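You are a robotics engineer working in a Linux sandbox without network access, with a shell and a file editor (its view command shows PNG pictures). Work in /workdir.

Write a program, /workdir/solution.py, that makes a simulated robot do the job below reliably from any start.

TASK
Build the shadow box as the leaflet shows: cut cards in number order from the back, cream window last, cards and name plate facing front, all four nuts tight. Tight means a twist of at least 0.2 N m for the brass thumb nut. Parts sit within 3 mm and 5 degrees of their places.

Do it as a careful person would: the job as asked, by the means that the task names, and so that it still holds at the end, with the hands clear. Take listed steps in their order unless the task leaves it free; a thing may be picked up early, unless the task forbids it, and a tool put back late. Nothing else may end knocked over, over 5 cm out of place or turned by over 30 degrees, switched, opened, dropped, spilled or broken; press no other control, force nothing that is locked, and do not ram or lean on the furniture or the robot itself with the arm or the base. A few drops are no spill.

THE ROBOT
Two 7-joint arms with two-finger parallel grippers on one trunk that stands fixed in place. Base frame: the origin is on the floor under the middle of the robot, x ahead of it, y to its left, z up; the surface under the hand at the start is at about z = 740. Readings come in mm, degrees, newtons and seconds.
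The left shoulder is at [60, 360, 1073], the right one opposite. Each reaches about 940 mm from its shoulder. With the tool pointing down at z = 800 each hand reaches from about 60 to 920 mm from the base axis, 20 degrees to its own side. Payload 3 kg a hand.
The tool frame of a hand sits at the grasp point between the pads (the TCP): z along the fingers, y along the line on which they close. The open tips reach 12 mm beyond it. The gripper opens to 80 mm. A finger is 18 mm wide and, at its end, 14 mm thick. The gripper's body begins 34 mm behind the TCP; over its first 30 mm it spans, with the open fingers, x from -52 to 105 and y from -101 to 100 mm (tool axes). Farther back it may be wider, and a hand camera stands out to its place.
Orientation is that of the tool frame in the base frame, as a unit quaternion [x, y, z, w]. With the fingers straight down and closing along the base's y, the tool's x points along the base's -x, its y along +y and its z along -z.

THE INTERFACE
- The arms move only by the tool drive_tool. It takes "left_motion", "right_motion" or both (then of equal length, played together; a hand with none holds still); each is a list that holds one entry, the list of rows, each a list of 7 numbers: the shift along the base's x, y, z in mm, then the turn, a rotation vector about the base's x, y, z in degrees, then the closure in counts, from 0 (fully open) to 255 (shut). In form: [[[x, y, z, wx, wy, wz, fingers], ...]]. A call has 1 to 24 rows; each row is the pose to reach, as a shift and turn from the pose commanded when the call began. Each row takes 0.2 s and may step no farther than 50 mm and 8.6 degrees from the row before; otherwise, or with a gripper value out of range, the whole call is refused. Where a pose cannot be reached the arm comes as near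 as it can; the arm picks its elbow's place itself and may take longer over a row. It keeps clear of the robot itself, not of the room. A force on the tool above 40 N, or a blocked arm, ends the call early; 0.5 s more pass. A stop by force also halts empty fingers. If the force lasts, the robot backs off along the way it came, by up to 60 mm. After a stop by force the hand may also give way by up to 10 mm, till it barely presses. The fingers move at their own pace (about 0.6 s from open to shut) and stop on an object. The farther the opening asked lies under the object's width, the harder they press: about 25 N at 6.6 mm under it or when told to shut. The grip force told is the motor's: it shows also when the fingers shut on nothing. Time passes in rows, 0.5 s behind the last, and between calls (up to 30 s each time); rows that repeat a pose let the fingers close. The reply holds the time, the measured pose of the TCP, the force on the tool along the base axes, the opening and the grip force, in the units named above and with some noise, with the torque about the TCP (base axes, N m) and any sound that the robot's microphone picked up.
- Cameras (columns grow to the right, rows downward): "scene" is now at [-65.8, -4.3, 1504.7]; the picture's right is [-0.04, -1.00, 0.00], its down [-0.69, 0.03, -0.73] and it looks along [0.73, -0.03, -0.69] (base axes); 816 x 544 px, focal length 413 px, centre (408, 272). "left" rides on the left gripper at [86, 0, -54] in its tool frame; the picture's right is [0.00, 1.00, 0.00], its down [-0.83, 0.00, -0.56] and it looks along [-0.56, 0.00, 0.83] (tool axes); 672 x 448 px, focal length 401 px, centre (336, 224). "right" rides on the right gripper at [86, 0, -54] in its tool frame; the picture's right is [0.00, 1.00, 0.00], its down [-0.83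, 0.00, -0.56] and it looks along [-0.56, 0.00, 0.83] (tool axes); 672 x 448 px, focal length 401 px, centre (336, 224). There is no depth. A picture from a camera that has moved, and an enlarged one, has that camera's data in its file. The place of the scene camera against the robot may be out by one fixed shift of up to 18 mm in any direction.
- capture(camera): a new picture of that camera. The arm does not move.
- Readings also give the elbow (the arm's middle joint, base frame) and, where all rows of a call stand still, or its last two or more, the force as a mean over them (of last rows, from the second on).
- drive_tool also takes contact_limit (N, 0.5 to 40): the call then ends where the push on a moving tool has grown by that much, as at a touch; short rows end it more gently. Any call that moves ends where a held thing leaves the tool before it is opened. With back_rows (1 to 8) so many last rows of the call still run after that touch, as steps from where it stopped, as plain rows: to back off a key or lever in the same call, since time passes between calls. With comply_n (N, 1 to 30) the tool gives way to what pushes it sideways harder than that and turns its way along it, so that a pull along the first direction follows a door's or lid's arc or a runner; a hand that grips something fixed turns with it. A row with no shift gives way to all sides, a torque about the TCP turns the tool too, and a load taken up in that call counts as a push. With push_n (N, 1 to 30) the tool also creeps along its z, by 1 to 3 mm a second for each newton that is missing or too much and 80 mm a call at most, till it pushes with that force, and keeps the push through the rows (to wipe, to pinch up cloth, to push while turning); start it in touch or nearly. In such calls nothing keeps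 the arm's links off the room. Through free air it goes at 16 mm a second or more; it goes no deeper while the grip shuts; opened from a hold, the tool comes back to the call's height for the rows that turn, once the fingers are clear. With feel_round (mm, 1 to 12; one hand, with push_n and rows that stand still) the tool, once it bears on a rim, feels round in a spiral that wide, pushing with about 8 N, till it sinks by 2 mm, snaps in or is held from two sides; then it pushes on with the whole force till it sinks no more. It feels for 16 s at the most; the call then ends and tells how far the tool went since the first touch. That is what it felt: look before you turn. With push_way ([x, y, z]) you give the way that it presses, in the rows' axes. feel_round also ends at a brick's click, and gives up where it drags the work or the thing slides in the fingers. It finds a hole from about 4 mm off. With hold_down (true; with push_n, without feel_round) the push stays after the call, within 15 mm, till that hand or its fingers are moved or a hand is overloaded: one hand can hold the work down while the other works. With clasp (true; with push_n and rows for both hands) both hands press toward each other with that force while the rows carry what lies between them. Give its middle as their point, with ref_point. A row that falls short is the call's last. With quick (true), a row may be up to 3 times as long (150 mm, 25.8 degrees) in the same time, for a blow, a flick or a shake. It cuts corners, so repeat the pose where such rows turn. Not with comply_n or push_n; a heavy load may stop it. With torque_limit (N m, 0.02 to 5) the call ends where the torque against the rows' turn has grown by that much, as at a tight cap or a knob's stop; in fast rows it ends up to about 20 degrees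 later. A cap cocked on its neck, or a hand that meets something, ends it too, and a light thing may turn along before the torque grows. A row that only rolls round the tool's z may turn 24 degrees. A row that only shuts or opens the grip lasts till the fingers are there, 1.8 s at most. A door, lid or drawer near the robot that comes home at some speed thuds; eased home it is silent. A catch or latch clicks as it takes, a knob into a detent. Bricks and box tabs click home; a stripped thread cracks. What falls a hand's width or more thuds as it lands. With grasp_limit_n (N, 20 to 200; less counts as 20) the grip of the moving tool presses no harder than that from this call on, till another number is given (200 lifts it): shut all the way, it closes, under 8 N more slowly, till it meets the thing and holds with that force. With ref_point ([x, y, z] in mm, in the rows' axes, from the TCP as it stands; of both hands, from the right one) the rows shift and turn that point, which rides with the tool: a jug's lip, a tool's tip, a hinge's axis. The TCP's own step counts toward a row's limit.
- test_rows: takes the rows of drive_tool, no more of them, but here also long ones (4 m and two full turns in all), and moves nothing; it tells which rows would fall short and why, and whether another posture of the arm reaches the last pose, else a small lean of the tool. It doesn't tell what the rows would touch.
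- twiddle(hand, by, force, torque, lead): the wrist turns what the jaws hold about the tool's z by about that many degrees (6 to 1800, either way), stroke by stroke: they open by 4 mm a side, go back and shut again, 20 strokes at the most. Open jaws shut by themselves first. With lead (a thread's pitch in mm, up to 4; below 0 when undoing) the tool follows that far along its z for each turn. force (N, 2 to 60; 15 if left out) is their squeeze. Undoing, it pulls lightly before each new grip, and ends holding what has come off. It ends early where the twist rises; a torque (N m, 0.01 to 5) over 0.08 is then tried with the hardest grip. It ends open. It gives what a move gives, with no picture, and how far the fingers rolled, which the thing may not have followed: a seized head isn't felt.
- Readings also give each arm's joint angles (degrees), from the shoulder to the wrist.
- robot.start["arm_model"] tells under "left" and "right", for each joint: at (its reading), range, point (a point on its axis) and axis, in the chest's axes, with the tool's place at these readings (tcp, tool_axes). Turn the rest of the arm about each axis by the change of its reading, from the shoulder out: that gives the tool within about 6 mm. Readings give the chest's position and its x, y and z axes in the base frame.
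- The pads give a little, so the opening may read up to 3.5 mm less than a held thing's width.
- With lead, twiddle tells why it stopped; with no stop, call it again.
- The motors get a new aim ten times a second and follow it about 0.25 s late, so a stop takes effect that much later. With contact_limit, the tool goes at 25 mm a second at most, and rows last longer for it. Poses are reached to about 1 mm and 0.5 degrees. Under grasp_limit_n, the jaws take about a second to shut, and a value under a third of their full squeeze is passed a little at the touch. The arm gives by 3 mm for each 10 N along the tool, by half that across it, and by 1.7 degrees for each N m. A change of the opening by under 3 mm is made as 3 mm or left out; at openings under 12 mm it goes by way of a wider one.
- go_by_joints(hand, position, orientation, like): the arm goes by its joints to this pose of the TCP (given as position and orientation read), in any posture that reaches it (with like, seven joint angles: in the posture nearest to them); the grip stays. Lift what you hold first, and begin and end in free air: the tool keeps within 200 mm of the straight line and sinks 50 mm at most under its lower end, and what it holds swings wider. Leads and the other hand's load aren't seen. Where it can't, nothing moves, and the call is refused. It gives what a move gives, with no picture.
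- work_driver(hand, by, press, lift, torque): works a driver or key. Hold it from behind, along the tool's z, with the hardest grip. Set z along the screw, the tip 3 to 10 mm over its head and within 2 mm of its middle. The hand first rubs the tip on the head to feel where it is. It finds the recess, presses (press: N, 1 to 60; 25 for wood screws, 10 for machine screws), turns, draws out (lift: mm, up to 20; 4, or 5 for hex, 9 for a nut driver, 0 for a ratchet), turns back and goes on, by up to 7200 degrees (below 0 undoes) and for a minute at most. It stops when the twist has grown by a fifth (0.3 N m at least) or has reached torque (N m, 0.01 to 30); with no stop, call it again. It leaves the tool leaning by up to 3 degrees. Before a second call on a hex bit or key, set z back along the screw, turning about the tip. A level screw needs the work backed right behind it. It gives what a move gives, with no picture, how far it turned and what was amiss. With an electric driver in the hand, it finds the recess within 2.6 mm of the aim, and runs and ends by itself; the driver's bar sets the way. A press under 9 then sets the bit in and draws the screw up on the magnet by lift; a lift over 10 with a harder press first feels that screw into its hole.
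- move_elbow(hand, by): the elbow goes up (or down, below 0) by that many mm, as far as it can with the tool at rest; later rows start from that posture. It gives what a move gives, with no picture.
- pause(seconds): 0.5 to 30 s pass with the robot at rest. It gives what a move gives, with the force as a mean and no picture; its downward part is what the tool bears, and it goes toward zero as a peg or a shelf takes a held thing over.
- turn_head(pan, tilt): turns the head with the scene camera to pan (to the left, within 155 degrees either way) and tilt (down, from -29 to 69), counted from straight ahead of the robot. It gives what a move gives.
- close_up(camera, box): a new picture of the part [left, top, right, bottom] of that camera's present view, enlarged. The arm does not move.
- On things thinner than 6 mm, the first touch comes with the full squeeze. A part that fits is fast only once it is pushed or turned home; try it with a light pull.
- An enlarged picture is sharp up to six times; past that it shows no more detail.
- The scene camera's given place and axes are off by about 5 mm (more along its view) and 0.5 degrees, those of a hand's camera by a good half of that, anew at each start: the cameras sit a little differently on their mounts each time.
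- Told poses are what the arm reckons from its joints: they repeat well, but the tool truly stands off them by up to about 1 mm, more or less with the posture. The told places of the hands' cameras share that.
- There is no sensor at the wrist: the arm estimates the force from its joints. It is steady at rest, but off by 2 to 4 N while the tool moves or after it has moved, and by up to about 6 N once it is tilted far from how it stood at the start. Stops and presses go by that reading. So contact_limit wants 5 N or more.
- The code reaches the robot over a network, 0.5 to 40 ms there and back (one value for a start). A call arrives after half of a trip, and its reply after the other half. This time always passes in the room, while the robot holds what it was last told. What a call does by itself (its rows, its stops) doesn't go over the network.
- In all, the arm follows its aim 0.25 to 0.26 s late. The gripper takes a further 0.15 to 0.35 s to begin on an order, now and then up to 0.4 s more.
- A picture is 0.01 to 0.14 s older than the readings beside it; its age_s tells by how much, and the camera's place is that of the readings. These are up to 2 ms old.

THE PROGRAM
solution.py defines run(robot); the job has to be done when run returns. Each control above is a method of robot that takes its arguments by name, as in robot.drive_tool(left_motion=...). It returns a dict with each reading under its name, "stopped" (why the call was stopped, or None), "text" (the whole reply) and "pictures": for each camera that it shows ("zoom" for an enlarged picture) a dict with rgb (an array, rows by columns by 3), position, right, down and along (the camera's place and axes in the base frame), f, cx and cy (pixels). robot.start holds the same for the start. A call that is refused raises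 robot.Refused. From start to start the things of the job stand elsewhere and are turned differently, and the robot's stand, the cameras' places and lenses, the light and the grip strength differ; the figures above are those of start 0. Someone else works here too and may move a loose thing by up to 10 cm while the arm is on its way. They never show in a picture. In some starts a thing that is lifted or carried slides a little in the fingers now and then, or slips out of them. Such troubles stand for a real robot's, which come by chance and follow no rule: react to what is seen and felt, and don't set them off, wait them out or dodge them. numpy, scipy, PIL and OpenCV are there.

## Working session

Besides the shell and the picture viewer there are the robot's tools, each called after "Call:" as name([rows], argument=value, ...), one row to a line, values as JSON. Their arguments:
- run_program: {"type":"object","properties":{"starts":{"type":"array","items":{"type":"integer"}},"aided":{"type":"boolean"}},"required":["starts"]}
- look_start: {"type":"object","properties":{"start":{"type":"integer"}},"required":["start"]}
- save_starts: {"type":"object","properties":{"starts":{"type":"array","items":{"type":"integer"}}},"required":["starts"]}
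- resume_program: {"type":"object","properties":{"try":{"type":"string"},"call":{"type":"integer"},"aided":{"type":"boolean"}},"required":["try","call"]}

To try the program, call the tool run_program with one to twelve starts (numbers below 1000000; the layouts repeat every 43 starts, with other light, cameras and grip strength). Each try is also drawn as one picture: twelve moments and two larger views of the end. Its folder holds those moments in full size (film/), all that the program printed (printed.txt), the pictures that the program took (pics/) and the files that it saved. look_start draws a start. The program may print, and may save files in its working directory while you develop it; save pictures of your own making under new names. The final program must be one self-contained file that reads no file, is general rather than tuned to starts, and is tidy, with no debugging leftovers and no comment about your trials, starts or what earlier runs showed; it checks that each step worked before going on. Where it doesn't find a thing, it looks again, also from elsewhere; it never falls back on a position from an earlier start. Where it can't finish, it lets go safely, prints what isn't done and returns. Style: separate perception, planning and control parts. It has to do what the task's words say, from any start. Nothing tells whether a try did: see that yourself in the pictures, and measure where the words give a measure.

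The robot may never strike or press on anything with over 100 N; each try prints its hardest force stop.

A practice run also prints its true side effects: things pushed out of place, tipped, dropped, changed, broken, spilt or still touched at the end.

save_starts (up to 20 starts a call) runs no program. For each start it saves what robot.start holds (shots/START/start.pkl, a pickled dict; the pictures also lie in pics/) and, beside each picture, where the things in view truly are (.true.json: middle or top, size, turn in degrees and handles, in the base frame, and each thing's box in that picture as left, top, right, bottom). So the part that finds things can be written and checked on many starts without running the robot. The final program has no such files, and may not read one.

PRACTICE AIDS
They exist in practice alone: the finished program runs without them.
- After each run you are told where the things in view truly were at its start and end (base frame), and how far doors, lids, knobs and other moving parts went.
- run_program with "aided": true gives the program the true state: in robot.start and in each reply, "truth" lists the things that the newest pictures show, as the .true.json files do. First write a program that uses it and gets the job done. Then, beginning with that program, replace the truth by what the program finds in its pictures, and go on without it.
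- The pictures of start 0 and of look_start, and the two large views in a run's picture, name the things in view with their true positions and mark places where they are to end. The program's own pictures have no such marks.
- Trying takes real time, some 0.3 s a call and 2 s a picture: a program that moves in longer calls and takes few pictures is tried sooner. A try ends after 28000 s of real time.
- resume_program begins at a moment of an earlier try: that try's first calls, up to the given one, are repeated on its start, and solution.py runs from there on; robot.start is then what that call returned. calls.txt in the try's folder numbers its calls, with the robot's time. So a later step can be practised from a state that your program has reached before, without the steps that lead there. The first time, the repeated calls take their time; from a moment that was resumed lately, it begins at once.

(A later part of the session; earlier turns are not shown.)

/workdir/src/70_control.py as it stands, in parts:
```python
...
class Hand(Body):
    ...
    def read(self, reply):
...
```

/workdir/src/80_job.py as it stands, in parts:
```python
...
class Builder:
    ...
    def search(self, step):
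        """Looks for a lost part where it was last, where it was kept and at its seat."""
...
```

```bash
cd /workdir; grep -n "purple" runs/053_start46/printed.txt | cut -c1-200; awk '/===== install.*purple|MARK install3/{f=1} f{print} /MARK install4/{exit}' runs/053_start46/printed.txt | cut -c1-200 | head -90
```

```text
10:       purple card 3 0.88 [ 0.07 -0.22  0.1  -0.02  0.04  0.07]
33:       ['red', 'yellow', 'green', 'beige', 'white', 'purple', 'cream', 'brown', 'blue', 'pink', 'teal']
39:       purple card 3 0.89 [-0.11 -0.11 -0.01  0.    0.04 -0.02]
153:[141 t=231] ===== install4 purple card 3
156:       purple card 3 1.0 [-0.29 -0.31  0.   -0.   -1.67 -0.06]
167:       purple card 3 0.66 [ 0.41 -4.87 -0.6  -0.71 -0.57 -0.38]
175:       purple card 3 0.62 [ 0.53  0.11 -0.34 -0.16  0.1  -0.09]
[141 t=231] MARK install3
[141 t=231] ===== install4 purple card 3
[144 t=235] track rack () ['0143_scene', '0144_left'] 0.84 [703.59 182.8   -3.14] moved [-0.42 -0.13 -0.03] 0.2s
[144 t=235] measure ['0143_scene', '0144_left'] sway [-0.2   0.02  1.12] [ 0.32 -0.29 -0.11]
       purple card 3 1.0 [-0.29 -0.31  0.   -0.   -1.67 -0.06]
       rack 0.83 [ 0.32  0.06  0.    0.    0.   -0.01]
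       white card 8 0.97 [-0.3  -0.51 -0.26 -0.01 -1.54 -0.13]
       cream window 0.99 [ 0.42 -0.48 -0.01 -0.02 -2.74 -0.02]
[146 t=238] feel limit 8 left 0.4 force [-1.3  0.9  1.4] at [698.2 131.3 865. ]
[149 t=241] grip [(1.1, 40.5)]
[150 t=243] STOPPED drive_tool stopped in row 8 (left hand): the held thing left the tool; the commanded pose is now the measured one [698.7, 131.1, 888.5] [379.6, -500.0, 1000.2]
Trying again: stopped in row 8 (left hand): the held thing left the tool; the commanded pose is now the measured one.
[150 t=243] SETBACK stopped in row 8 (left hand): the held thing left the tool; the commanded pose is now the measured one
[156 t=249] track base () ['0155_scene', '0156_left'] 0.86 [497.69 -88.45   0.21] moved [ 0.06 -0.03 -0.01] 0.3s
[156 t=249] measure ['0155_scene', '0156_left'] sway [-0.06  0.35  0.03] [-0.25 -0.16  0.18]
       purple card 3 0.66 [ 0.41 -4.87 -0.6  -0.71 -0.57 -0.38]
       base 0.91 [-0.04  0.18  0.    0.    0.   -0.  ]
       left side 0.99 [ 0.2   0.01 -0.17 -0.09 -0.07 -0.01]
       right side 0.97 [0.08 0.   0.16 0.06 0.03 0.01]
[158 t=254] feel limit 7 left -0.3 force [0.1 0.6 2.4] at [ 531.4 -136.6  971.2]
[159 t=258] feel limit 10.0 left 0.2 force [-2.   0.7  2.2] at [ 531.9 -137.2  874.7]
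[164 t=261] track base () ['0163_scene', '0164_left'] 0.8 [497.6  -88.5    0.19] moved [-0.05 -0.23 -0.01] 0.4s
[164 t=261] measure ['0163_scene', '0164_left'] sway [-0.13  0.28  0.1 ] [-0.21 -0.04  0.27]
       purple card 3 0.62 [ 0.53  0.11 -0.34 -0.16  0.1  -0.09]
       base 0.97 [-0.19  0.02  0.    0.    0.    0.04]
       left side 0.99 [-0.38  0.21  0.03  0.1   0.06  0.03]
       right side 0.99 [ 0.13 -0.16 -0.08 -0.05  0.01  0.01]
[164 t=261] MARK install4
```

```bash
cd /workdir; awk '/MARK install3/{f=1} f{print} /\[156 /{exit}' runs/053_start100/printed.txt | cut -c1-200 | head -70; grep -n "calibrate" -A8 runs/053_start100/printed.txt runs/053_start46/printed.txt | cut -c1-260
```

```text
[134 t=224] MARK install3
[134 t=224] ===== install4 purple card 3
[137 t=228] track rack () ['0136_scene', '0137_left'] 0.94 [716.96 186.95   0.03] moved [-0.14  0.01 -0.02] 0.1s
[137 t=228] measure ['0136_scene', '0137_left'] sway [-0.12 -0.14  0.81] [ 0.28 -0.24  0.17]
       purple card 3 0.99 [-0.04 -0.12  0.05 -0.01  0.29 -0.01]
       rack 0.95 [ 0.17 -0.07  0.    0.    0.   -0.03]
       white card 8 0.97 [ 0.06 -0.43 -0.11 -0.02  0.25 -0.04]
       cream window 0.99 [ 0.02 -0.39 -0.34 -0.04  0.41 -0.08]
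[139 t=231] feel limit 8 left -0.0 force [-0.3  0.8  2.9] at [719.4 134.4 864.4]
[142 t=234] grip [(1.1, 32.1)]
[144 t=237] STOPPED drive_tool stopped in row 5 (left hand): the held thing left the tool; the commanded pose is now the measured one [714.8, 174.8, 1022.9] [379.7, -499.4, 999.6]
Trying again: stopped in row 5 (left hand): the held thing left the tool; the commanded pose is now the measured one.
[144 t=237] SETBACK stopped in row 5 (left hand): the held thing left the tool; the commanded pose is now the measured one
[150 t=242] track base () ['0149_scene', '0150_left'] 0.98 [487.33 -88.78   0.58] moved [-0.4  -0.24  0.01] 0.1s
[150 t=242] measure ['0149_scene', '0150_left'] sway [ 0.01  0.11 -0.16] [-0.16 -0.26  0.39]
       purple card 3 0.4 [ 0. -0.  0. -0. -0.  0.]
       base 0.97 [-0.11  0.09  0.    0.    0.    0.01]
       left side 0.99 [-0.13  0.26  0.09  0.1  -0.03  0.04]
       right side 0.98 [ 0.19  0.12  0.08  0.07 -0.03  0.  ]
Trying again: the purple card 3 is not to be seen in the fingers.
[150 t=242] SETBACK the purple card 3 is not to be seen in the fingers
[156 t=245] track base () ['0155_scene', '0156_left'] 0.97 [487.45 -88.63   0.6 ] moved [0.23 0.05 0.01] 0.1s
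runs/053_start100/printed.txt:26:[29 t=52] calibrate 0.9082608695652173 21.2s
runs/053_start100/printed.txt-27-       left [-2.42 -0.93 -0.22  0.11 -0.08  0.1 ]
runs/053_start100/printed.txt-28-       right [-1.04 -0.11 -0.05 -0.26 -0.23  0.07]
runs/053_start100/printed.txt-29-       scene [ 6.54  7.67 11.82 -0.1   0.18  0.51]
runs/053_start100/printed.txt-30-       base [665.7  -76.7  740.     0.     0.    83.46]
runs/053_start100/printed.txt-31-       rack [716.85 186.74 740.     0.     0.     0.  ]
runs/053_start100/printed.txt-32-       tray [ 759.42 -333.25  740.      0.      0.      1.17]
runs/053_start100/printed.txt-33-       ['red', 'yellow', 'green', 'beige', 'white', 'purple', 'cream', 'brown', 'blue', 'pink', 'teal']
runs/053_start100/printed.txt-34-[29 t=52] measure ['0008_scene', '0009_scene', '0010_scene', '0012_left', '0014_left', '0016_left', '0018_left', '0022_right', '0024_right', '0026_right', '0028_right'] sway [-0.43  0.08  0.22] [-0.04 -0.26  0.4 ]
--
runs/053_start46/printed.txt:26:[29 t=51] calibrate 0.8485657104736491 21.2s
runs/053_start46/printed.txt-27-       left [ 1.53  0.22  6.48 -0.09  0.23  0.02]
runs/053_start46/printed.txt-28-       right [ 1.02 -0.83  2.13 -0.1  -0.56  0.11]
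runs/053_start46/printed.txt-29-       scene [ 1.23  2.82 11.95 -0.09 -0.21 -0.38]
runs/053_start46/printed.txt-30-       base [767.88 -83.54 740.     0.     0.     1.05]
runs/053_start46/printed.txt-31-       rack [766.18 186.54 740.     0.     0.     0.02]
runs/053_start46/printed.txt-32-       tray [ 812.95 -337.91  740.      0.      0.      0.06]
runs/053_start46/printed.txt-33-       ['red', 'yellow', 'green', 'beige', 'white', 'purple', 'cream', 'brown', 'blue', 'pink', 'teal']
runs/053_start46/printed.txt-34-[29 t=51] measure ['0008_scene', '0009_scene', '0010_scene', '0012_left', '0014_left', '0016_left', '0018_left', '0022_right', '0024_right', '0026_right', '0028_right'] sway [-0.07  0.42  0.68] [ 0.16 -1.2  -0.16]
```

```bash
cd /workdir; grep -H "left the tool" runs/*/printed.txt | grep -v "practice" | grep -v SETBACK | cut -c1-230; ls -d runs/*/ | wc -l; grep -h "grip \[" runs/04*/printed.txt runs/05*/printed.txt | sed 's/.*grip //' | grep -E "^\[\((-?[0-2])\." | sed 's/,.*//' | sort | uniq -c; ls runs/053_start100/pics | tail -30 | tr '\n' ' '; ls runs/053_start46/o | sed -n 40,70p | tr '\n' ' '
```

```text
runs/006_start0/printed.txt:STOP stopped in row 3 (left hand): the held thing left the tool; the commanded pose is now the measured one
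runs/032_start4/printed.txt:6 [255, 255, 146] 3.3s stopped in row 14 (right hand): the held thing left the tool; the commanded pose is now the measured one t=991 j7=-107 nut  0.49 total  10.36 q 0.17 1.00 [549.7  -3.6 895.4]
runs/042_start74/printed.txt:[53 t=112] STOPPED drive_tool stopped in row 3 (right hand): the held thing left the tool; the commanded pose is now the measured one [380.1, 499.5, 999.3] [641.1, -52.2, 1014.7]
runs/042_start74/printed.txt:[53 t=112] drive_tool ['heard: thud', 'stopped in row 3 (right hand): the held thing left the tool; the commanded pose is now the measured one']
runs/042_start74/printed.txt:Trying again: stopped in row 3 (right hand): the held thing left the tool; the commanded pose is now the measured one.
runs/043_start74/printed.txt:[186 t=300] STOPPED drive_tool stopped in row 3 (right hand): the held thing left the tool; the commanded pose is now the measured one [379.6, 500.9, 999.5] [658.0, -292.2, 926.1]
runs/043_start74/printed.txt:[186 t=300] drive_tool ['heard: thud', 'stopped in row 3 (right hand): the held thing left the tool; the commanded pose is now the measured one']
runs/047_start74/printed.txt:[52 t=111] STOPPED drive_tool stopped in row 5 (right hand): the held thing left the tool; the commanded pose is now the measured one [379.4, 499.8, 999.8] [715.1, -28.0, 1016.1]
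runs/047_start74/printed.txt:[52 t=111] drive_tool ['heard: thud', 'stopped in row 5 (right hand): the held thing left the tool; the commanded pose is now the measured one']
runs/047_start74/printed.txt:Trying again: stopped in row 5 (right hand): the held thing left the tool; the commanded pose is now the measured one.
runs/047_start74/printed.txt:[54 t=112] STOPPED drive_tool stopped in row 1 (right hand): the held thing left the tool; the commanded pose is now the measured one [379.5, 500.0, 999.8] [715.1, -28.0, 1016.0]
runs/047_start74/printed.txt:[76 t=157] STOPPED drive_tool stopped in row 6 (left hand): the held thing left the tool; the commanded pose is now the measured one [715.5, -28.8, 894.2] [380.5, -500.1, 1000.0]
runs/047_start74/printed.txt:Trying again: stopped in row 6 (left hand): the held thing left the tool; the commanded pose is now the measured one.
runs/048_start165/printed.txt:[194 t=319] STOPPED drive_tool stopped in row 8 (right hand): the held thing left the tool; the commanded pose is now the measured one [379.9, 499.9, 1000.4] [659.7, -221.9, 797.2]
runs/048_start165/printed.txt:Trying again: stopped in row 8 (right hand): the held thing left the tool; the commanded pose is now the measured one.
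runs/049_start165/printed.txt:[173 t=314] STOPPED drive_tool stopped in row 6 (right hand): the held thing left the tool; the commanded pose is now the measured one [380.3, 499.9, 1000.3] [745.3, -287.3, 820.5]
runs/049_start165/printed.txt:Trying again: stopped in row 6 (right hand): the held thing left the tool; the commanded pose is now the measured one.
runs/050_start594419/printed.txt:Trying again: stopped in row 5 (left hand): the held thing left the tool; the commanded pose is now the measured one.
runs/052_start0/printed.txt:[130 t=208] STOPPED drive_tool stopped in row 4 (right hand): the held thing left the tool; the commanded pose is now the measured one [379.1, 500.3, 999.9] [659.0, -171.8, 922.0]
runs/052_start0/printed.txt:Trying again: stopped in row 4 (right hand): the held thing left the tool; the commanded pose is now the measured one.
runs/053_start100/printed.txt:[144 t=237] STOPPED drive_tool stopped in row 5 (left hand): the held thing left the tool; the commanded pose is now the measured one [714.8, 174.8, 1022.9] [379.7, -499.4, 999.6]
runs/053_start100/printed.txt:Trying again: stopped in row 5 (left hand): the held thing left the tool; the commanded pose is now the measured one.
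runs/053_start46/printed.txt:[150 t=243] STOPPED drive_tool stopped in row 8 (left hand): the held thing left the tool; the commanded pose is now the measured one [698.7, 131.1, 888.5] [379.6, -500.0, 1000.2]
runs/053_start46/printed.txt:Trying again: stopped in row 8 (left hand): the held thing left the tool; the commanded pose is now the measured one.
111
      1 [(1.0
     64 [(1.1
     26 [(1.2
     15 [(1.3
     15 [(1.4
      2 [(1.5
176_left.json 176_left.png 177_scene.json 177_scene.png 181_zoom.json 181_zoom.png 182_left.json 182_left.png 183_scene.json 183_scene.png 187_zoom.json 187_zoom.png 188_left.json 188_left.png 189_scene.json 189_scene.png 193_zoom.json 193_zoom.png 194_left.json 194_left.png 195_scene.json 195_scene.png 199_zoom.json 199_zoom.png 200_left.json 200_left.png 201_scene.json 201_scene.png 202_scene.json 202_scene.png 0163_scene_m.jpg 0164_left_m.jpg 0166_scene_m.jpg 0167_left_m.jpg 0176_scene_m.jpg 0177_left_m.jpg 0184_scene_m.jpg 0185_left_m.jpg 0187_scene_m.jpg 0188_left_m.jpg 0197_scene_m.jpg 0198_left_m.jpg 0205_scene_m.jpg 0206_left_m.jpg 0208_scene_m.jpg 0209_left_m.jpg 0218_scene_m.jpg 0219_left_m.jpg 0226_scene_m.jpg 0227_left_m.jpg 0229_scene_m.jpg 0230_left_m.jpg 0239_scene_m.jpg 0240_left_m.jpg 0247_scene_m.jpg 0248_left_m.jpg 0250_scene_m.jpg 0251_left_m.jpg 0260_scene_m.jpg 0261_left_m.jpg 0268_scene_m.jpg 
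```

View /workdir/runs/053_start100/film.png

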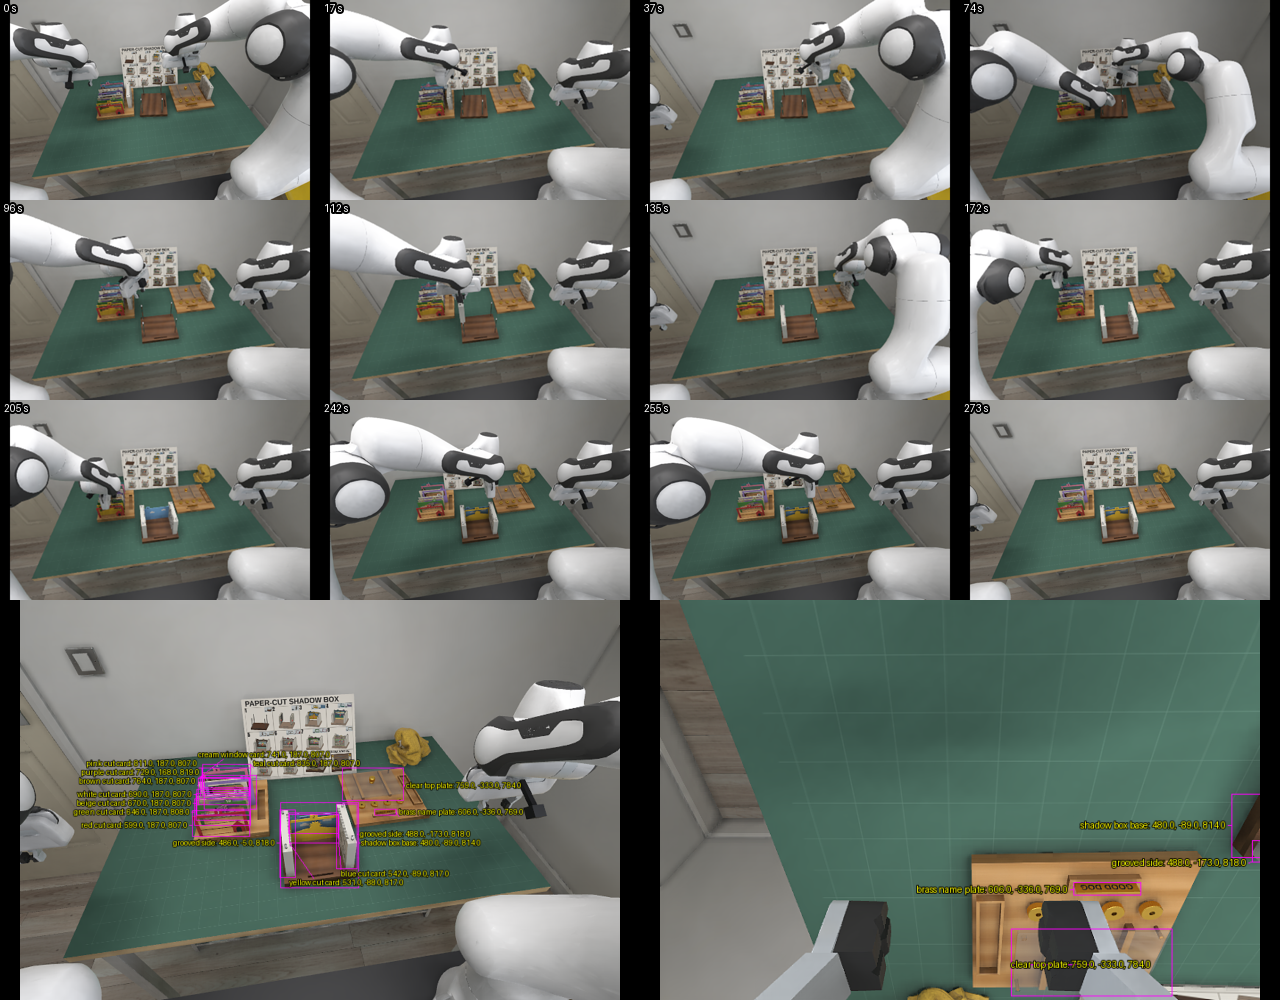

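```bash
cd /workdir; python3 - <<'E'
import cv2,glob,json
for f in ['177_scene','202_scene']:
    im=cv2.imread(f'runs/053_start100/pics/{f}.png'); print(im.shape)
im=cv2.imread('runs/053_start100/pics/202_scene.png')[190:340,220:420]
cv2.imwrite('/tmp/a.png',cv2.resize(im,None,fx=4,fy=4,interpolation=cv2.INTER_CUBIC))
E
cat runs/050_start594419/printed.txt; ls runs/050_start594419/pics | grep png | tr '\n' ' ' | cut -c1-2600; ls runs/053_start100/pics | grep png | tail -28 | tr '\n' ' '; ls runs/053_start100/film; cat runs/053_start100/pics/182_left.json
```

```text
(544, 816, 3)
(544, 816, 3)
Trying again: stopped in row 5 (left hand): the held thing left the tool; the commanded pose is now the measured one.
The shadow box is built.
000_left.png 000_right.png 000_scene.png 008_scene.png 009_zoom.png 010_zoom.png 011_zoom.png 014_left.png 016_left.png 019_left.png 021_left.png 027_right.png 029_right.png 032_right.png 034_right.png 037_zoom.png 040_left.png 041_right.png 052_zoom.png 055_left.png 056_right.png 065_zoom.png 069_zoom.png 070_left.png 086_zoom.png 088_left.png 090_left.png 093_left.png 098_zoom.png 099_left.png 108_zoom.png 109_left.png 122_zoom.png 123_left.png 127_zoom.png 128_right.png 138_zoom.png 139_right.png 148_zoom.png 149_right.png 152_zoom.png 153_left.png 163_zoom.png 164_left.png 172_zoom.png 173_left.png 175_zoom.png 176_left.png 186_zoom.png 187_left.png 195_zoom.png 196_left.png 198_zoom.png 199_left.png 209_zoom.png 210_left.png 218_zoom.png 219_left.png 221_zoom.png 222_left.png 232_zoom.png 233_left.png 240_zoom.png 241_left.png 243_zoom.png 244_left.png 254_zoom.png 255_left.png 263_zoom.png 264_left.png 266_zoom.png 267_left.png 277_zoom.png 278_left.png 285_zoom.png 286_left.png 288_zoom.png 289_left.png 299_zoom.png 300_left.png 307_zoom.png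 308_left.png 311_zoom.png 312_left.png 321_zoom.png 322_left.png 330_zoom.png 331_left.png 333_zoom.png 334_left.png 343_zoom.png 344_left.png 352_zoom.png 353_left.png 355_zoom.png 356_left.png 365_zoom.png 366_left.png 374_zoom.png 375_left.png 377_zoom.png 378_left.png 387_zoom.png 388_left.png 396_zoom.png 397_left.png 400_zoom.png 401_right.png 414_zoom.png 415_right.png 422_zoom.png 423_right.png 427_zoom.png 428_right.png 437_zoom.png 438_right.png 446_zoom.png 447_right.png 449_zoom.png 450_right.png 459_zoom.png 460_right.png 488_zoom.png 489_right.png 491_zoom.png 492_right.png 501_zoom.png 502_right.png 530_zoom.png 531_right.png 533_zoom.png 534_right.png 543_zoom.png 544_right.png 571_zoom.png 572_right.png 575_zoom.png 576_right.png 585_zoom.png 586_right.png 613_zoom.png 614_right.png 615_zoom.png 617_zoom.png 618_zoom.png 
127_left.png 135_zoom.png 136_left.png 138_zoom.png 139_left.png 149_zoom.png 150_left.png 158_zoom.png 159_left.png 162_zoom.png 163_left.png 171_scene.png 175_zoom.png 176_left.png 177_scene.png 181_zoom.png 182_left.png 183_scene.png 187_zoom.png 188_left.png 189_scene.png 193_zoom.png 194_left.png 195_scene.png 199_zoom.png 200_left.png 201_scene.png 202_scene.png 00_0s.png
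01_17s.png
02_37s.png
03_74s.png
04_96s.png
05_112s.png
06_135s.png
07_172s.png
08_205s.png
09_242s.png
10_255s.png
11_273s.png
{"position": [519.5, -53.1, 1050.0], "right": [1.0, 0.0073, -0.0013], "down": [0.0067, -0.827, 0.5622], "along": [0.0031, -0.5622, -0.827], "f": 401.4, "cx": 336.0, "cy": 224.0, "age_s": 0.036}
```

View /tmp/a.png

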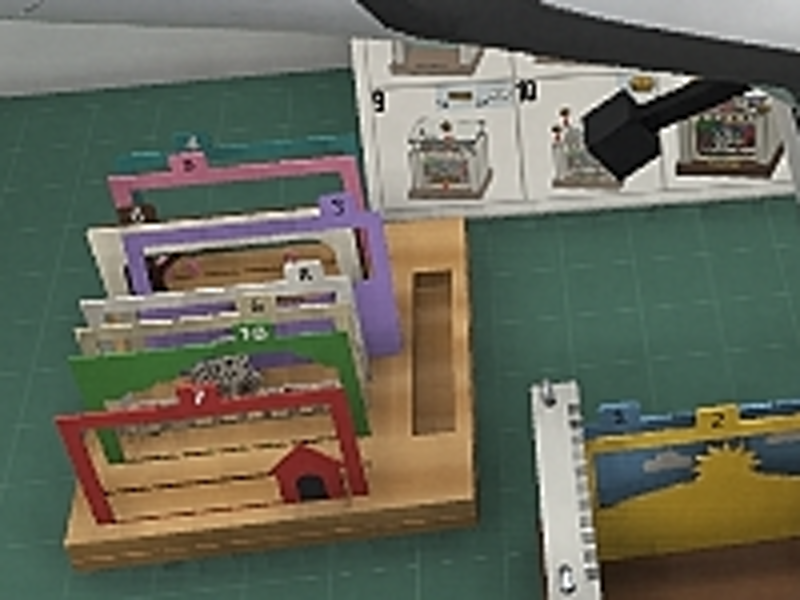

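```bash
cd /workdir; cat > /tmp/g.py <<'E'
import re,glob,numpy as np,collections
np.set_printoptions(precision=2,suppress=True,linewidth=200)
D=collections.defaultdict(list)
for f in sorted(glob.glob('runs/04[0-9]*/printed.txt')+glob.glob('runs/05*/printed.txt')):
    L=open(f).read().split('\n'); phase=None
    for i,l in enumerate(L):
        m=re.search(r'===== install\d+ (.*)',l)
        if m: name=m.group(1); phase='store'
        if 'grip [' in l and phase=='store': phase='hand'
        if phase and 'measure [' in l and i+1<len(L):
            m=re.match(r'\s+(.*?) ([01]\.\d+) \[',L[i+1])
            if m and m.group(1)==name:
                kind='card' if 'card' in name or 'window' in name else 'nut' if 'nut' in name else 'side' if 'side' in name else name
                D[kind,phase].append((float(m.group(2)),f[5:18],name))
                if phase=='hand': phase='seat'
for k,v in sorted(D.items()):
    s=np.array([x[0] for x in v]); print(k,len(s),np.percentile(s,[0,5,25,50,100]),[ (a,b,c[:6]) for a,b,c in sorted(v)[:7]] if k[0]=='card' else '')
E
python3 /tmp/g.py; sed -n 80,200p harness.py; cat e7.py quick.py; cat src/40_finding.py
```

```text
('card', 'hand') 118 [0.4  0.9  0.95 0.97 1.  ] [(0.4, '053_start100/', 'purple'), (0.66, '053_start46/p', 'purple'), (0.75, '041_start53/p', 'yellow'), (0.89, '042_start63/p', 'red ca'), (0.89, '042_start81/p', 'red ca'), (0.9, '042_start68/p', 'cream '), (0.9, '053_start130/', 'purple')]
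('card', 'seat') 121 [0.45 0.74 0.94 0.97 1.  ] [(0.45, '053_start100/', 'purple'), (0.45, '053_start100/', 'purple'), (0.47, '053_start100/', 'purple'), (0.48, '053_start100/', 'purple'), (0.62, '053_start46/p', 'purple'), (0.73, '041_start53/p', 'pink c'), (0.74, '042_start58/p', 'blue c')]
('card', 'store') 125 [0.63 0.93 0.95 0.97 1.  ] [(0.63, '043_start74/p', 'yellow'), (0.79, '042_start81/p', 'purple'), (0.88, '042_start81/p', 'purple'), (0.9, '042_start68/p', 'beige '), (0.91, '053_start7697', 'pink c'), (0.92, '053_start46/p', 'cream '), (0.93, '041_start53/p', 'pink c')]
('name plate', 'hand') 12 [0.94 0.94 0.94 0.97 1.  ] 
('name plate', 'seat') 11 [0.94 0.95 0.99 1.   1.  ] 
('name plate', 'store') 14 [0.61 0.73 0.95 0.97 1.  ] 
('nut', 'hand') 44 [0.26 0.39 0.96 0.98 1.  ] 
('nut', 'seat') 47 [0.16 0.9  0.95 0.96 1.  ] 
('nut', 'store') 45 [0.88 0.89 0.91 0.93 0.99] 
('side', 'hand') 62 [0.14 0.16 0.32 0.98 1.  ] 
('side', 'seat') 115 [0.14 0.29 0.94 0.97 1.  ] 
('side', 'store') 78 [0.97 0.98 0.99 0.99 1.  ] 
('top plate', 'hand') 23 [0.21 0.24 0.6  0.91 0.98] 
('top plate', 'seat') 39 [0.22 0.23 0.78 0.86 0.98] 
('top plate', 'store') 28 [0.87 0.87 0.89 0.91 0.96] 
        print('      ',[c.name.split()[0] for c in sorted(self.cards,key=lambda c:c.seat[0,3])])
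        return r
    Bench.calibrate=calibrate
    def logged(cls,name,show):
        f=getattr(cls,name)
        def g(self,*a,**k):
            r=f(self,*a,**k); log(name,show(self,r,*a,**k)); return r
        setattr(cls,name,g)
    logged(Arms,'feel',lambda s,r,h,p,f:f'limit {f} left {r:.1f} force {h.force} at {h.pose[:3,3]}')
    logged(Bench,'_adopt',lambda s,r,n,v,body,h,play,best:f'{n.name} {getattr(h,"name","table")} {untwist(body.pose)} support {support(v,body,s.others(n)):.2f} best {best:.2f} -> {r:.2f}')
    logged(Arms,'feel_round',lambda s,r,h:f'force {h.force} at {h.pose[:3,3]}')
    logged(Arms,'twiddle',lambda s,r,h,*a:f'{a} {r} force {h.force} at {h.pose[:3,3]} roll {h.roll}')
    logged(Arms,'cinch',lambda s,r,h,*a:f'at {h.pose[:3,3]} roll {h.roll}')
    _g=Arms.grip
    def grip(self,o):
        _g(self,o)
        if min(o.values())==0: log('grip',[(h.opening,P.last[h.name+'_gripper_force']) for h in o])
    Arms.grip=grip
    _p=Builder.persist
    def persist(self,action,*a):
        name=action.__name__+''.join(f'{self.steps.index(x)}' for x in a); log('=====',name,*[x.part.name for x in a])
        _p(self,action,*a); mark(name)
    Builder.persist=persist
    _b=Builder.back_off
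    def back_off(self):
        log('SETBACK',sys.exc_info()[1]); 
        if B.cameras.wide is not None: B.cameras._capture('scene')
        _b(self)
    Builder.back_off=back_off
Step.__eq__=object.__eq__
def state(b):
    return dict(stores={t.name:t.store[1] for t in b.bench.things},lost={t.name:t.lost for t in b.bench.things},shand=[s.hand.name for s in b.steps],
        things={t.name:(getattr(t.holder,'name','table'),t.seat,t.play,t.relative) for t in b.bench.things},mounts={c:m.pose for c,m in b.cameras.mounts.items()},
        hands={h.name:(h.aim,h.closure,h.pose,h.opening) for h in b.arms.hands},count=P.count,on_hand={h.name:p for h,p in b.cameras.on_hand.items()},
        wide=None if b.cameras.wide is None else (b.cameras.wide.told,b.cameras.wide.focal,b.cameras.wide.centre),
        extra={k:v for k,v in vars(b).items() if k not in('arms','cameras','bench','steps') and isinstance(v,(int,float,bool,np.ndarray,type(None)))})
def restore(b,s):
    names={t.name:t for t in b.bench.things}; names.update({h.name:h for h in b.arms.hands}); names['table']=TABLE
    for h in b.arms.hands: h.aim,h.closure,h.pose,h.opening=s['hands'][h.name]
    for t in b.bench.things: h,seat,play,*rel=s['things'][t.name]; t.put(names[h],seat,play); t.relative=(rel+[seat])[0]; t.predict()
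    for c,m in b.cameras.mounts.items(): m.pose=s['mounts'][c]
    b.cameras.on_hand.update({names[h]:p for h,p in s.get('on_hand',{}).items()})
    if s['wide']:
        w=View(dict(rgb=np.zeros((544,816,3)),f=1,cx=0,cy=0,right=[1,0,0],down=[0,1,0],along=[0,0,1],position=[0,0,0]),b.cameras.mounts['scene'],None,[])
        w.told,w.focal,w.centre=s['wide']; b.cameras.wide=w
    vars(b).update(s['extra'])
    for f in b.bench.fixtures: f.play=ON_TABLE
    if 'stores' in s:
        for t in b.bench.things: t.store=t.store[0],s['stores'][t.name],t.store[2]; t.lost=s['lost'][t.name]
        for st,h in zip(b.steps,s['shand']): st.hand=names[h]
def mark(name):
    pickle.dump(state(B),open(f'mark_{name}.pkl','wb')); log('MARK',name)
def begin(robot,resume=None):
    global P,B
    P=Proxy(robot); B=Builder(P); wrap_all()
    if resume:
        s=pickle.load(open('/workdir/runs/'+resume,'rb')); P.count=s['count']; restore(B,s)
    return B
def truth(*words):
    r=P.capture(camera='scene')
    for t in r.get('truth',[]):
        if any(w in t['name'] for w in words): print('   truth',t['name'],t['centre'],t['yaw'],t['tilt'],t.get('foot_top_z'))

def plan_drops(shares):
    """shares: {step number: share of the carry after which the part is let go}"""
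    _l=Builder.lift
    def lift(self,step,grasp):
        i=self.steps.index(step)
        if i in shares:
            level,_,gate=step.pick_poses(step.part.pose,grasp); end=step.place_poses(self.bench.base.pose,grasp)[1]
            total=gap(level,gate)[0]+gap(gate,end)[0]; d=max(30,shares.pop(i)*total)
            P.drop=step.hand.name,d,step.width; log('will drop',step.part.name,'after',round(d),'of',round(total))
        return _l(self,step,grasp)
    Builder.lift=lift
def seeded(robot): return np.random.default_rng(int(abs(robot.start['right_position'][0]*1000+robot.start['pictures']['scene']['f']*7777))%100000)
def quick_screw(self,step):
    self.arms.twiddle(step.hand,150,step.opening); step.tolerance=7.0
    step.part.predict(); step.seat=shifted(step.seat,z=5.3)
Builder.screw_down=quick_screw
ATTEMPTS=3
def run(robot):
    b=begin(robot); rng=seeded(robot)
    order=[0,1,14,15]
    plan_drops({i:rng.uniform(0.15,0.95) for i in order})
    out=[]; whole=True
    try:
        b.persist(b.survey); b.persist(b.bring_base)
        for i in order:
            step=b.steps[i]
            def fetch(step):
                if step.part.lost: b.search(step)
                if step.part.holder is not step.hand: b.lift(step,b.reach_for(step))
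                b.aim(step); b.put_back(step)
            try:
                b.persist(b.install if whole or i<2 else fetch,step); out.append(f'{i} ok')
            except Setback as s:
                out.append(f'{i} FAILED {s}'); whole=False; mark(f'fail{i}'); b.back_off(); b.put_back(step); b.park(*b.arms.hands); P.capture(camera='scene')
            P.drop=None
    except Exception: traceback.print_exc(file=sys.stdout)
    print(*out,sep='\n')
open('/workdir/harness.py').read()
def quick_screw(self,step):
    self.arms.twiddle(step.hand,150,step.opening); step.tolerance=7.0
    step.part.predict(); step.seat=shifted(step.seat,z=5.3)
Builder.screw_down=quick_screw
def run(robot):
    b=begin(robot)
    try: b.build(); log('BUILT')
    except Setback as s:
        log('GAVE UP',s); P.capture(camera='scene')
        try: b.give_up()
        except Exception: traceback.print_exc(file=sys.stdout)
    except Exception: traceback.print_exc(file=sys.stdout)
# ======================================================================================
# Perception, part 2: finding the kit on the cutting mat
# ======================================================================================

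MAT, DARK_WOOD, LIGHT_WOOD, IVORY = (70, 102, 88), (102, 71, 52), (160, 117, 73), (170, 165, 150)
MAP_CELL = 4.0
MAP_XS, MAP_YS = np.arange(200, 1150, MAP_CELL), np.arange(-900, 700, MAP_CELL)

# How a fixture looks from above: colour, weight, and the patch's extent in x and y.
FOOTPRINTS = {
    "tray": [(LIGHT_WOOD, 2.0, (-192, -80), (-110, 105)), (MAT, 1.0, (-222, -202), (-150, 105)),
             (LIGHT_WOOD, 0.5, (-80, 80), (-105, 105)), (LIGHT_WOOD, -0.5, (-180, 0), (115, 130)),
             (MAT, 0.5, (-190, -140), (-175, -155))],
    "base": [(DARK_WOOD, 2.0, (-96, 80), (-103, 103)), (DARK_WOOD, -2.4, (-116, 100), (-123, 123)),
             (DARK_WOOD, 1.8, (-100, 84), (-107, 107))],
    "rack": [(LIGHT_WOOD, 1.0, (-150, -118), (-135, 92)), (MAT, 1.0, (-178, -158), (-135, 92)),
             (MAT, -1.5, (-118, 130), (-135, 92)), (MAT, 0.5, (-150, -70), (100, 125)),
             (MAT, 0.3, (-150, -110), (-160, -142)), (LIGHT_WOOD, 0.3, (-118, -70), (-135, -85))],
}


def likeness(colours, reference, shading=0.3):
    """How alike colours are (0 to 1); brightness counts less than hue."""
    ratio = np.log((np.asarray(colours, float) + 8) / (np.asarray(reference, float) + 8))
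    brightness = ratio.mean(axis=-1)
    hue = norm(ratio - brightness[..., None], axis=-1)
    return np.exp(-0.5 * ((brightness / shading) ** 2 + (hue / 0.16) ** 2))


def mat_balance(colours):
    """The gains that give the mat, which is the green among these colours, its own colour."""
    green = colours[colours[..., 1] > 1.15 * colours[..., 0]]
    return MAT / np.median(green, axis=0) if len(green) else np.ones(3)


class TableMap:
    """The table as seen from above, with colours balanced on the green mat."""

    def __init__(self, view):
        xs, ys = np.meshgrid(MAP_XS, MAP_YS, indexing="ij")
        pixels = view.project(np.dstack([xs, ys, np.full(xs.shape, TABLE_Z + 20)]))
        colours = view.sample(pixels)
        self.free = view.contains(pixels)
        self.balance = mat_balance(colours[self.free])
        self.colours = colours * self.balance

    @staticmethod
    def cells(pose, xs, ys, origin):
        corners = apply(pose, [(x, y, 0) for x, y in zip(np.repeat(xs, 2), ys + ys[::-1])])
        return np.round((corners[:, 1::-1] - origin) / MAP_CELL).astype(np.int32)

    def find(self, name, yaws):
        """The pose at which a fixture's footprint fits best; its area is then struck out."""
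        patches, half = FOOTPRINTS[name], 70
        layers = {colour: (likeness(self.colours, colour) * self.free).astype(np.float32)
                  for colour, *_ in patches}
        best, pose = -np.inf, None
        for yaw in yaws:
            score = 0.0
            for colour, weight, xs, ys in patches:
                kernel = np.zeros((2 * half + 1,) * 2, np.float32)
                cv2.fillConvexPoly(kernel, self.cells(twist(yaw=yaw), xs, ys, -half * MAP_CELL), 1)
                score += weight * cv2.filter2D(layers[colour], -1, kernel / kernel.sum(),
                                               borderType=cv2.BORDER_CONSTANT)
            row, column = np.unravel_index(np.argmax(score), score.shape)
            if score[row, column] > best:
                best = score[row, column]
                pose = twist(MAP_XS[row], MAP_YS[column], TABLE_Z, yaw=yaw)
        taken = np.zeros(self.free.shape, np.uint8)
        cv2.fillConvexPoly(taken, self.cells(pose, *patches[0][2:], (MAP_YS[0], MAP_XS[0])), 1)
        self.free &= taken == 0
        return pose


class ColourVolume:
    """For the cells of the room over a spot, how far the views agree that they hold a colour."""

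    CELL, REACH = 5.0, 190.0

    def __init__(self, views, colour, spot, scene):
        self.corner = np.array([spot[0] - self.REACH, spot[1] - self.REACH, TABLE_Z])
        size = np.array([2 * self.REACH, 2 * self.REACH, 200.0]) // self.CELL
        self.cells = self.corner + self.CELL * np.indices(size.astype(int)).transpose(1, 2, 3, 0)
        votes, witnesses = 0.0, 0
        for view in views:
            pixels = view.project(self.cells).reshape(len(self.cells), -1, 2)
            alike = likeness(view.sample(pixels) * mat_balance(view.image), colour, 0.6).ravel()
            seen = view.contains(pixels).ravel() & view.unhidden(self.cells.reshape(-1, 3), scene)
            votes += seen * (np.minimum(alike, 0.75) - 0.6)
            witnesses += seen
        votes -= 0.3 * np.maximum(3 - witnesses, 0)
        self.votes = votes.reshape(self.cells.shape[:3])
        self.votes[:, :, 0] = self.votes.min()

    def find_wall(self, half_size):
        """The middle of a standing slab with many votes in it and few before its two faces.

        The pose is bred from random ones.
        """
        random = np.random.default_rng(0)
        inside = np.array(list(itertools.product(
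            *[np.linspace(-half, half, max(2, round(half / 9))) for half in half_size])))
        points = np.vstack([inside * (0.95, 0.6, 0.9), inside * (0.95, 2.2, 0.9)])
        weights = np.repeat([1.0, -0.5], len(inside))
        places = random.choice(self.cells[self.votes >= np.quantile(self.votes, 0.97)], 20000)
        angles = random.uniform(-1, 1, places.shape) * (180, 15, 15)
        turns = Rotation.from_euler("zyx", angles, degrees=True)
        for spread in np.geomspace(10, 1, 10):
            moved = places[:, None] + points @ turns.as_matrix().transpose(0, 2, 1)
            index = np.moveaxis((moved - self.corner) / self.CELL, -1, 0)
            scores = map_coordinates(self.votes, index, order=1, mode="nearest") @ weights
            parents = np.repeat(np.argsort(-scores)[:200], 25)
            noise = random.normal(0, spread, (2, len(parents), 3))
            noise[:, ::25] = 0
            places = places[parents] + noise[0]
            turns = turns[parents] * Rotation.from_rotvec(noise[1], degrees=True)
        return twist(*places[0], *turns[0].as_rotvec(degrees=True))


def identify_cards(views, rack, balance):
    """For each card, the number of the rack's slot that holds it, told by tab and colour."""
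    view = views[0]
    tabs = {tab for _, tab, _ in CARDS}
    evidence = np.zeros((len(CARDS), len(RACK_SLOTS)))
    for slot, seat in enumerate(RACK_SLOTS):
        crests = {tab: Body(crest_shape(tab), rack.pose @ seat,
                            (0.3, 0.5, 0.2, 0.1, 1.5, 0.2)) for tab in tabs}
        shares = {tab: fit(views, [crest], reaches=(2.5, 1.2, 0.6))[0]
                  for tab, crest in crests.items()}
        bar = np.array([[(-0.75, y, CARD_SHOULDER - 3) for y in range(-70, 71, 4)]])
        pixels = view.project(apply(crests[max(shares, key=shares.get)].pose, bar))
        colour = np.median(view.sample(pixels)[0], axis=0) * balance
        for card, (_, tab, paint) in enumerate(CARDS):
            evidence[card, slot] = 3 * shares[tab] + likeness(colour, paint) ** 0.25
    return linear_sum_assignment(evidence, maximize=True)[1]
```

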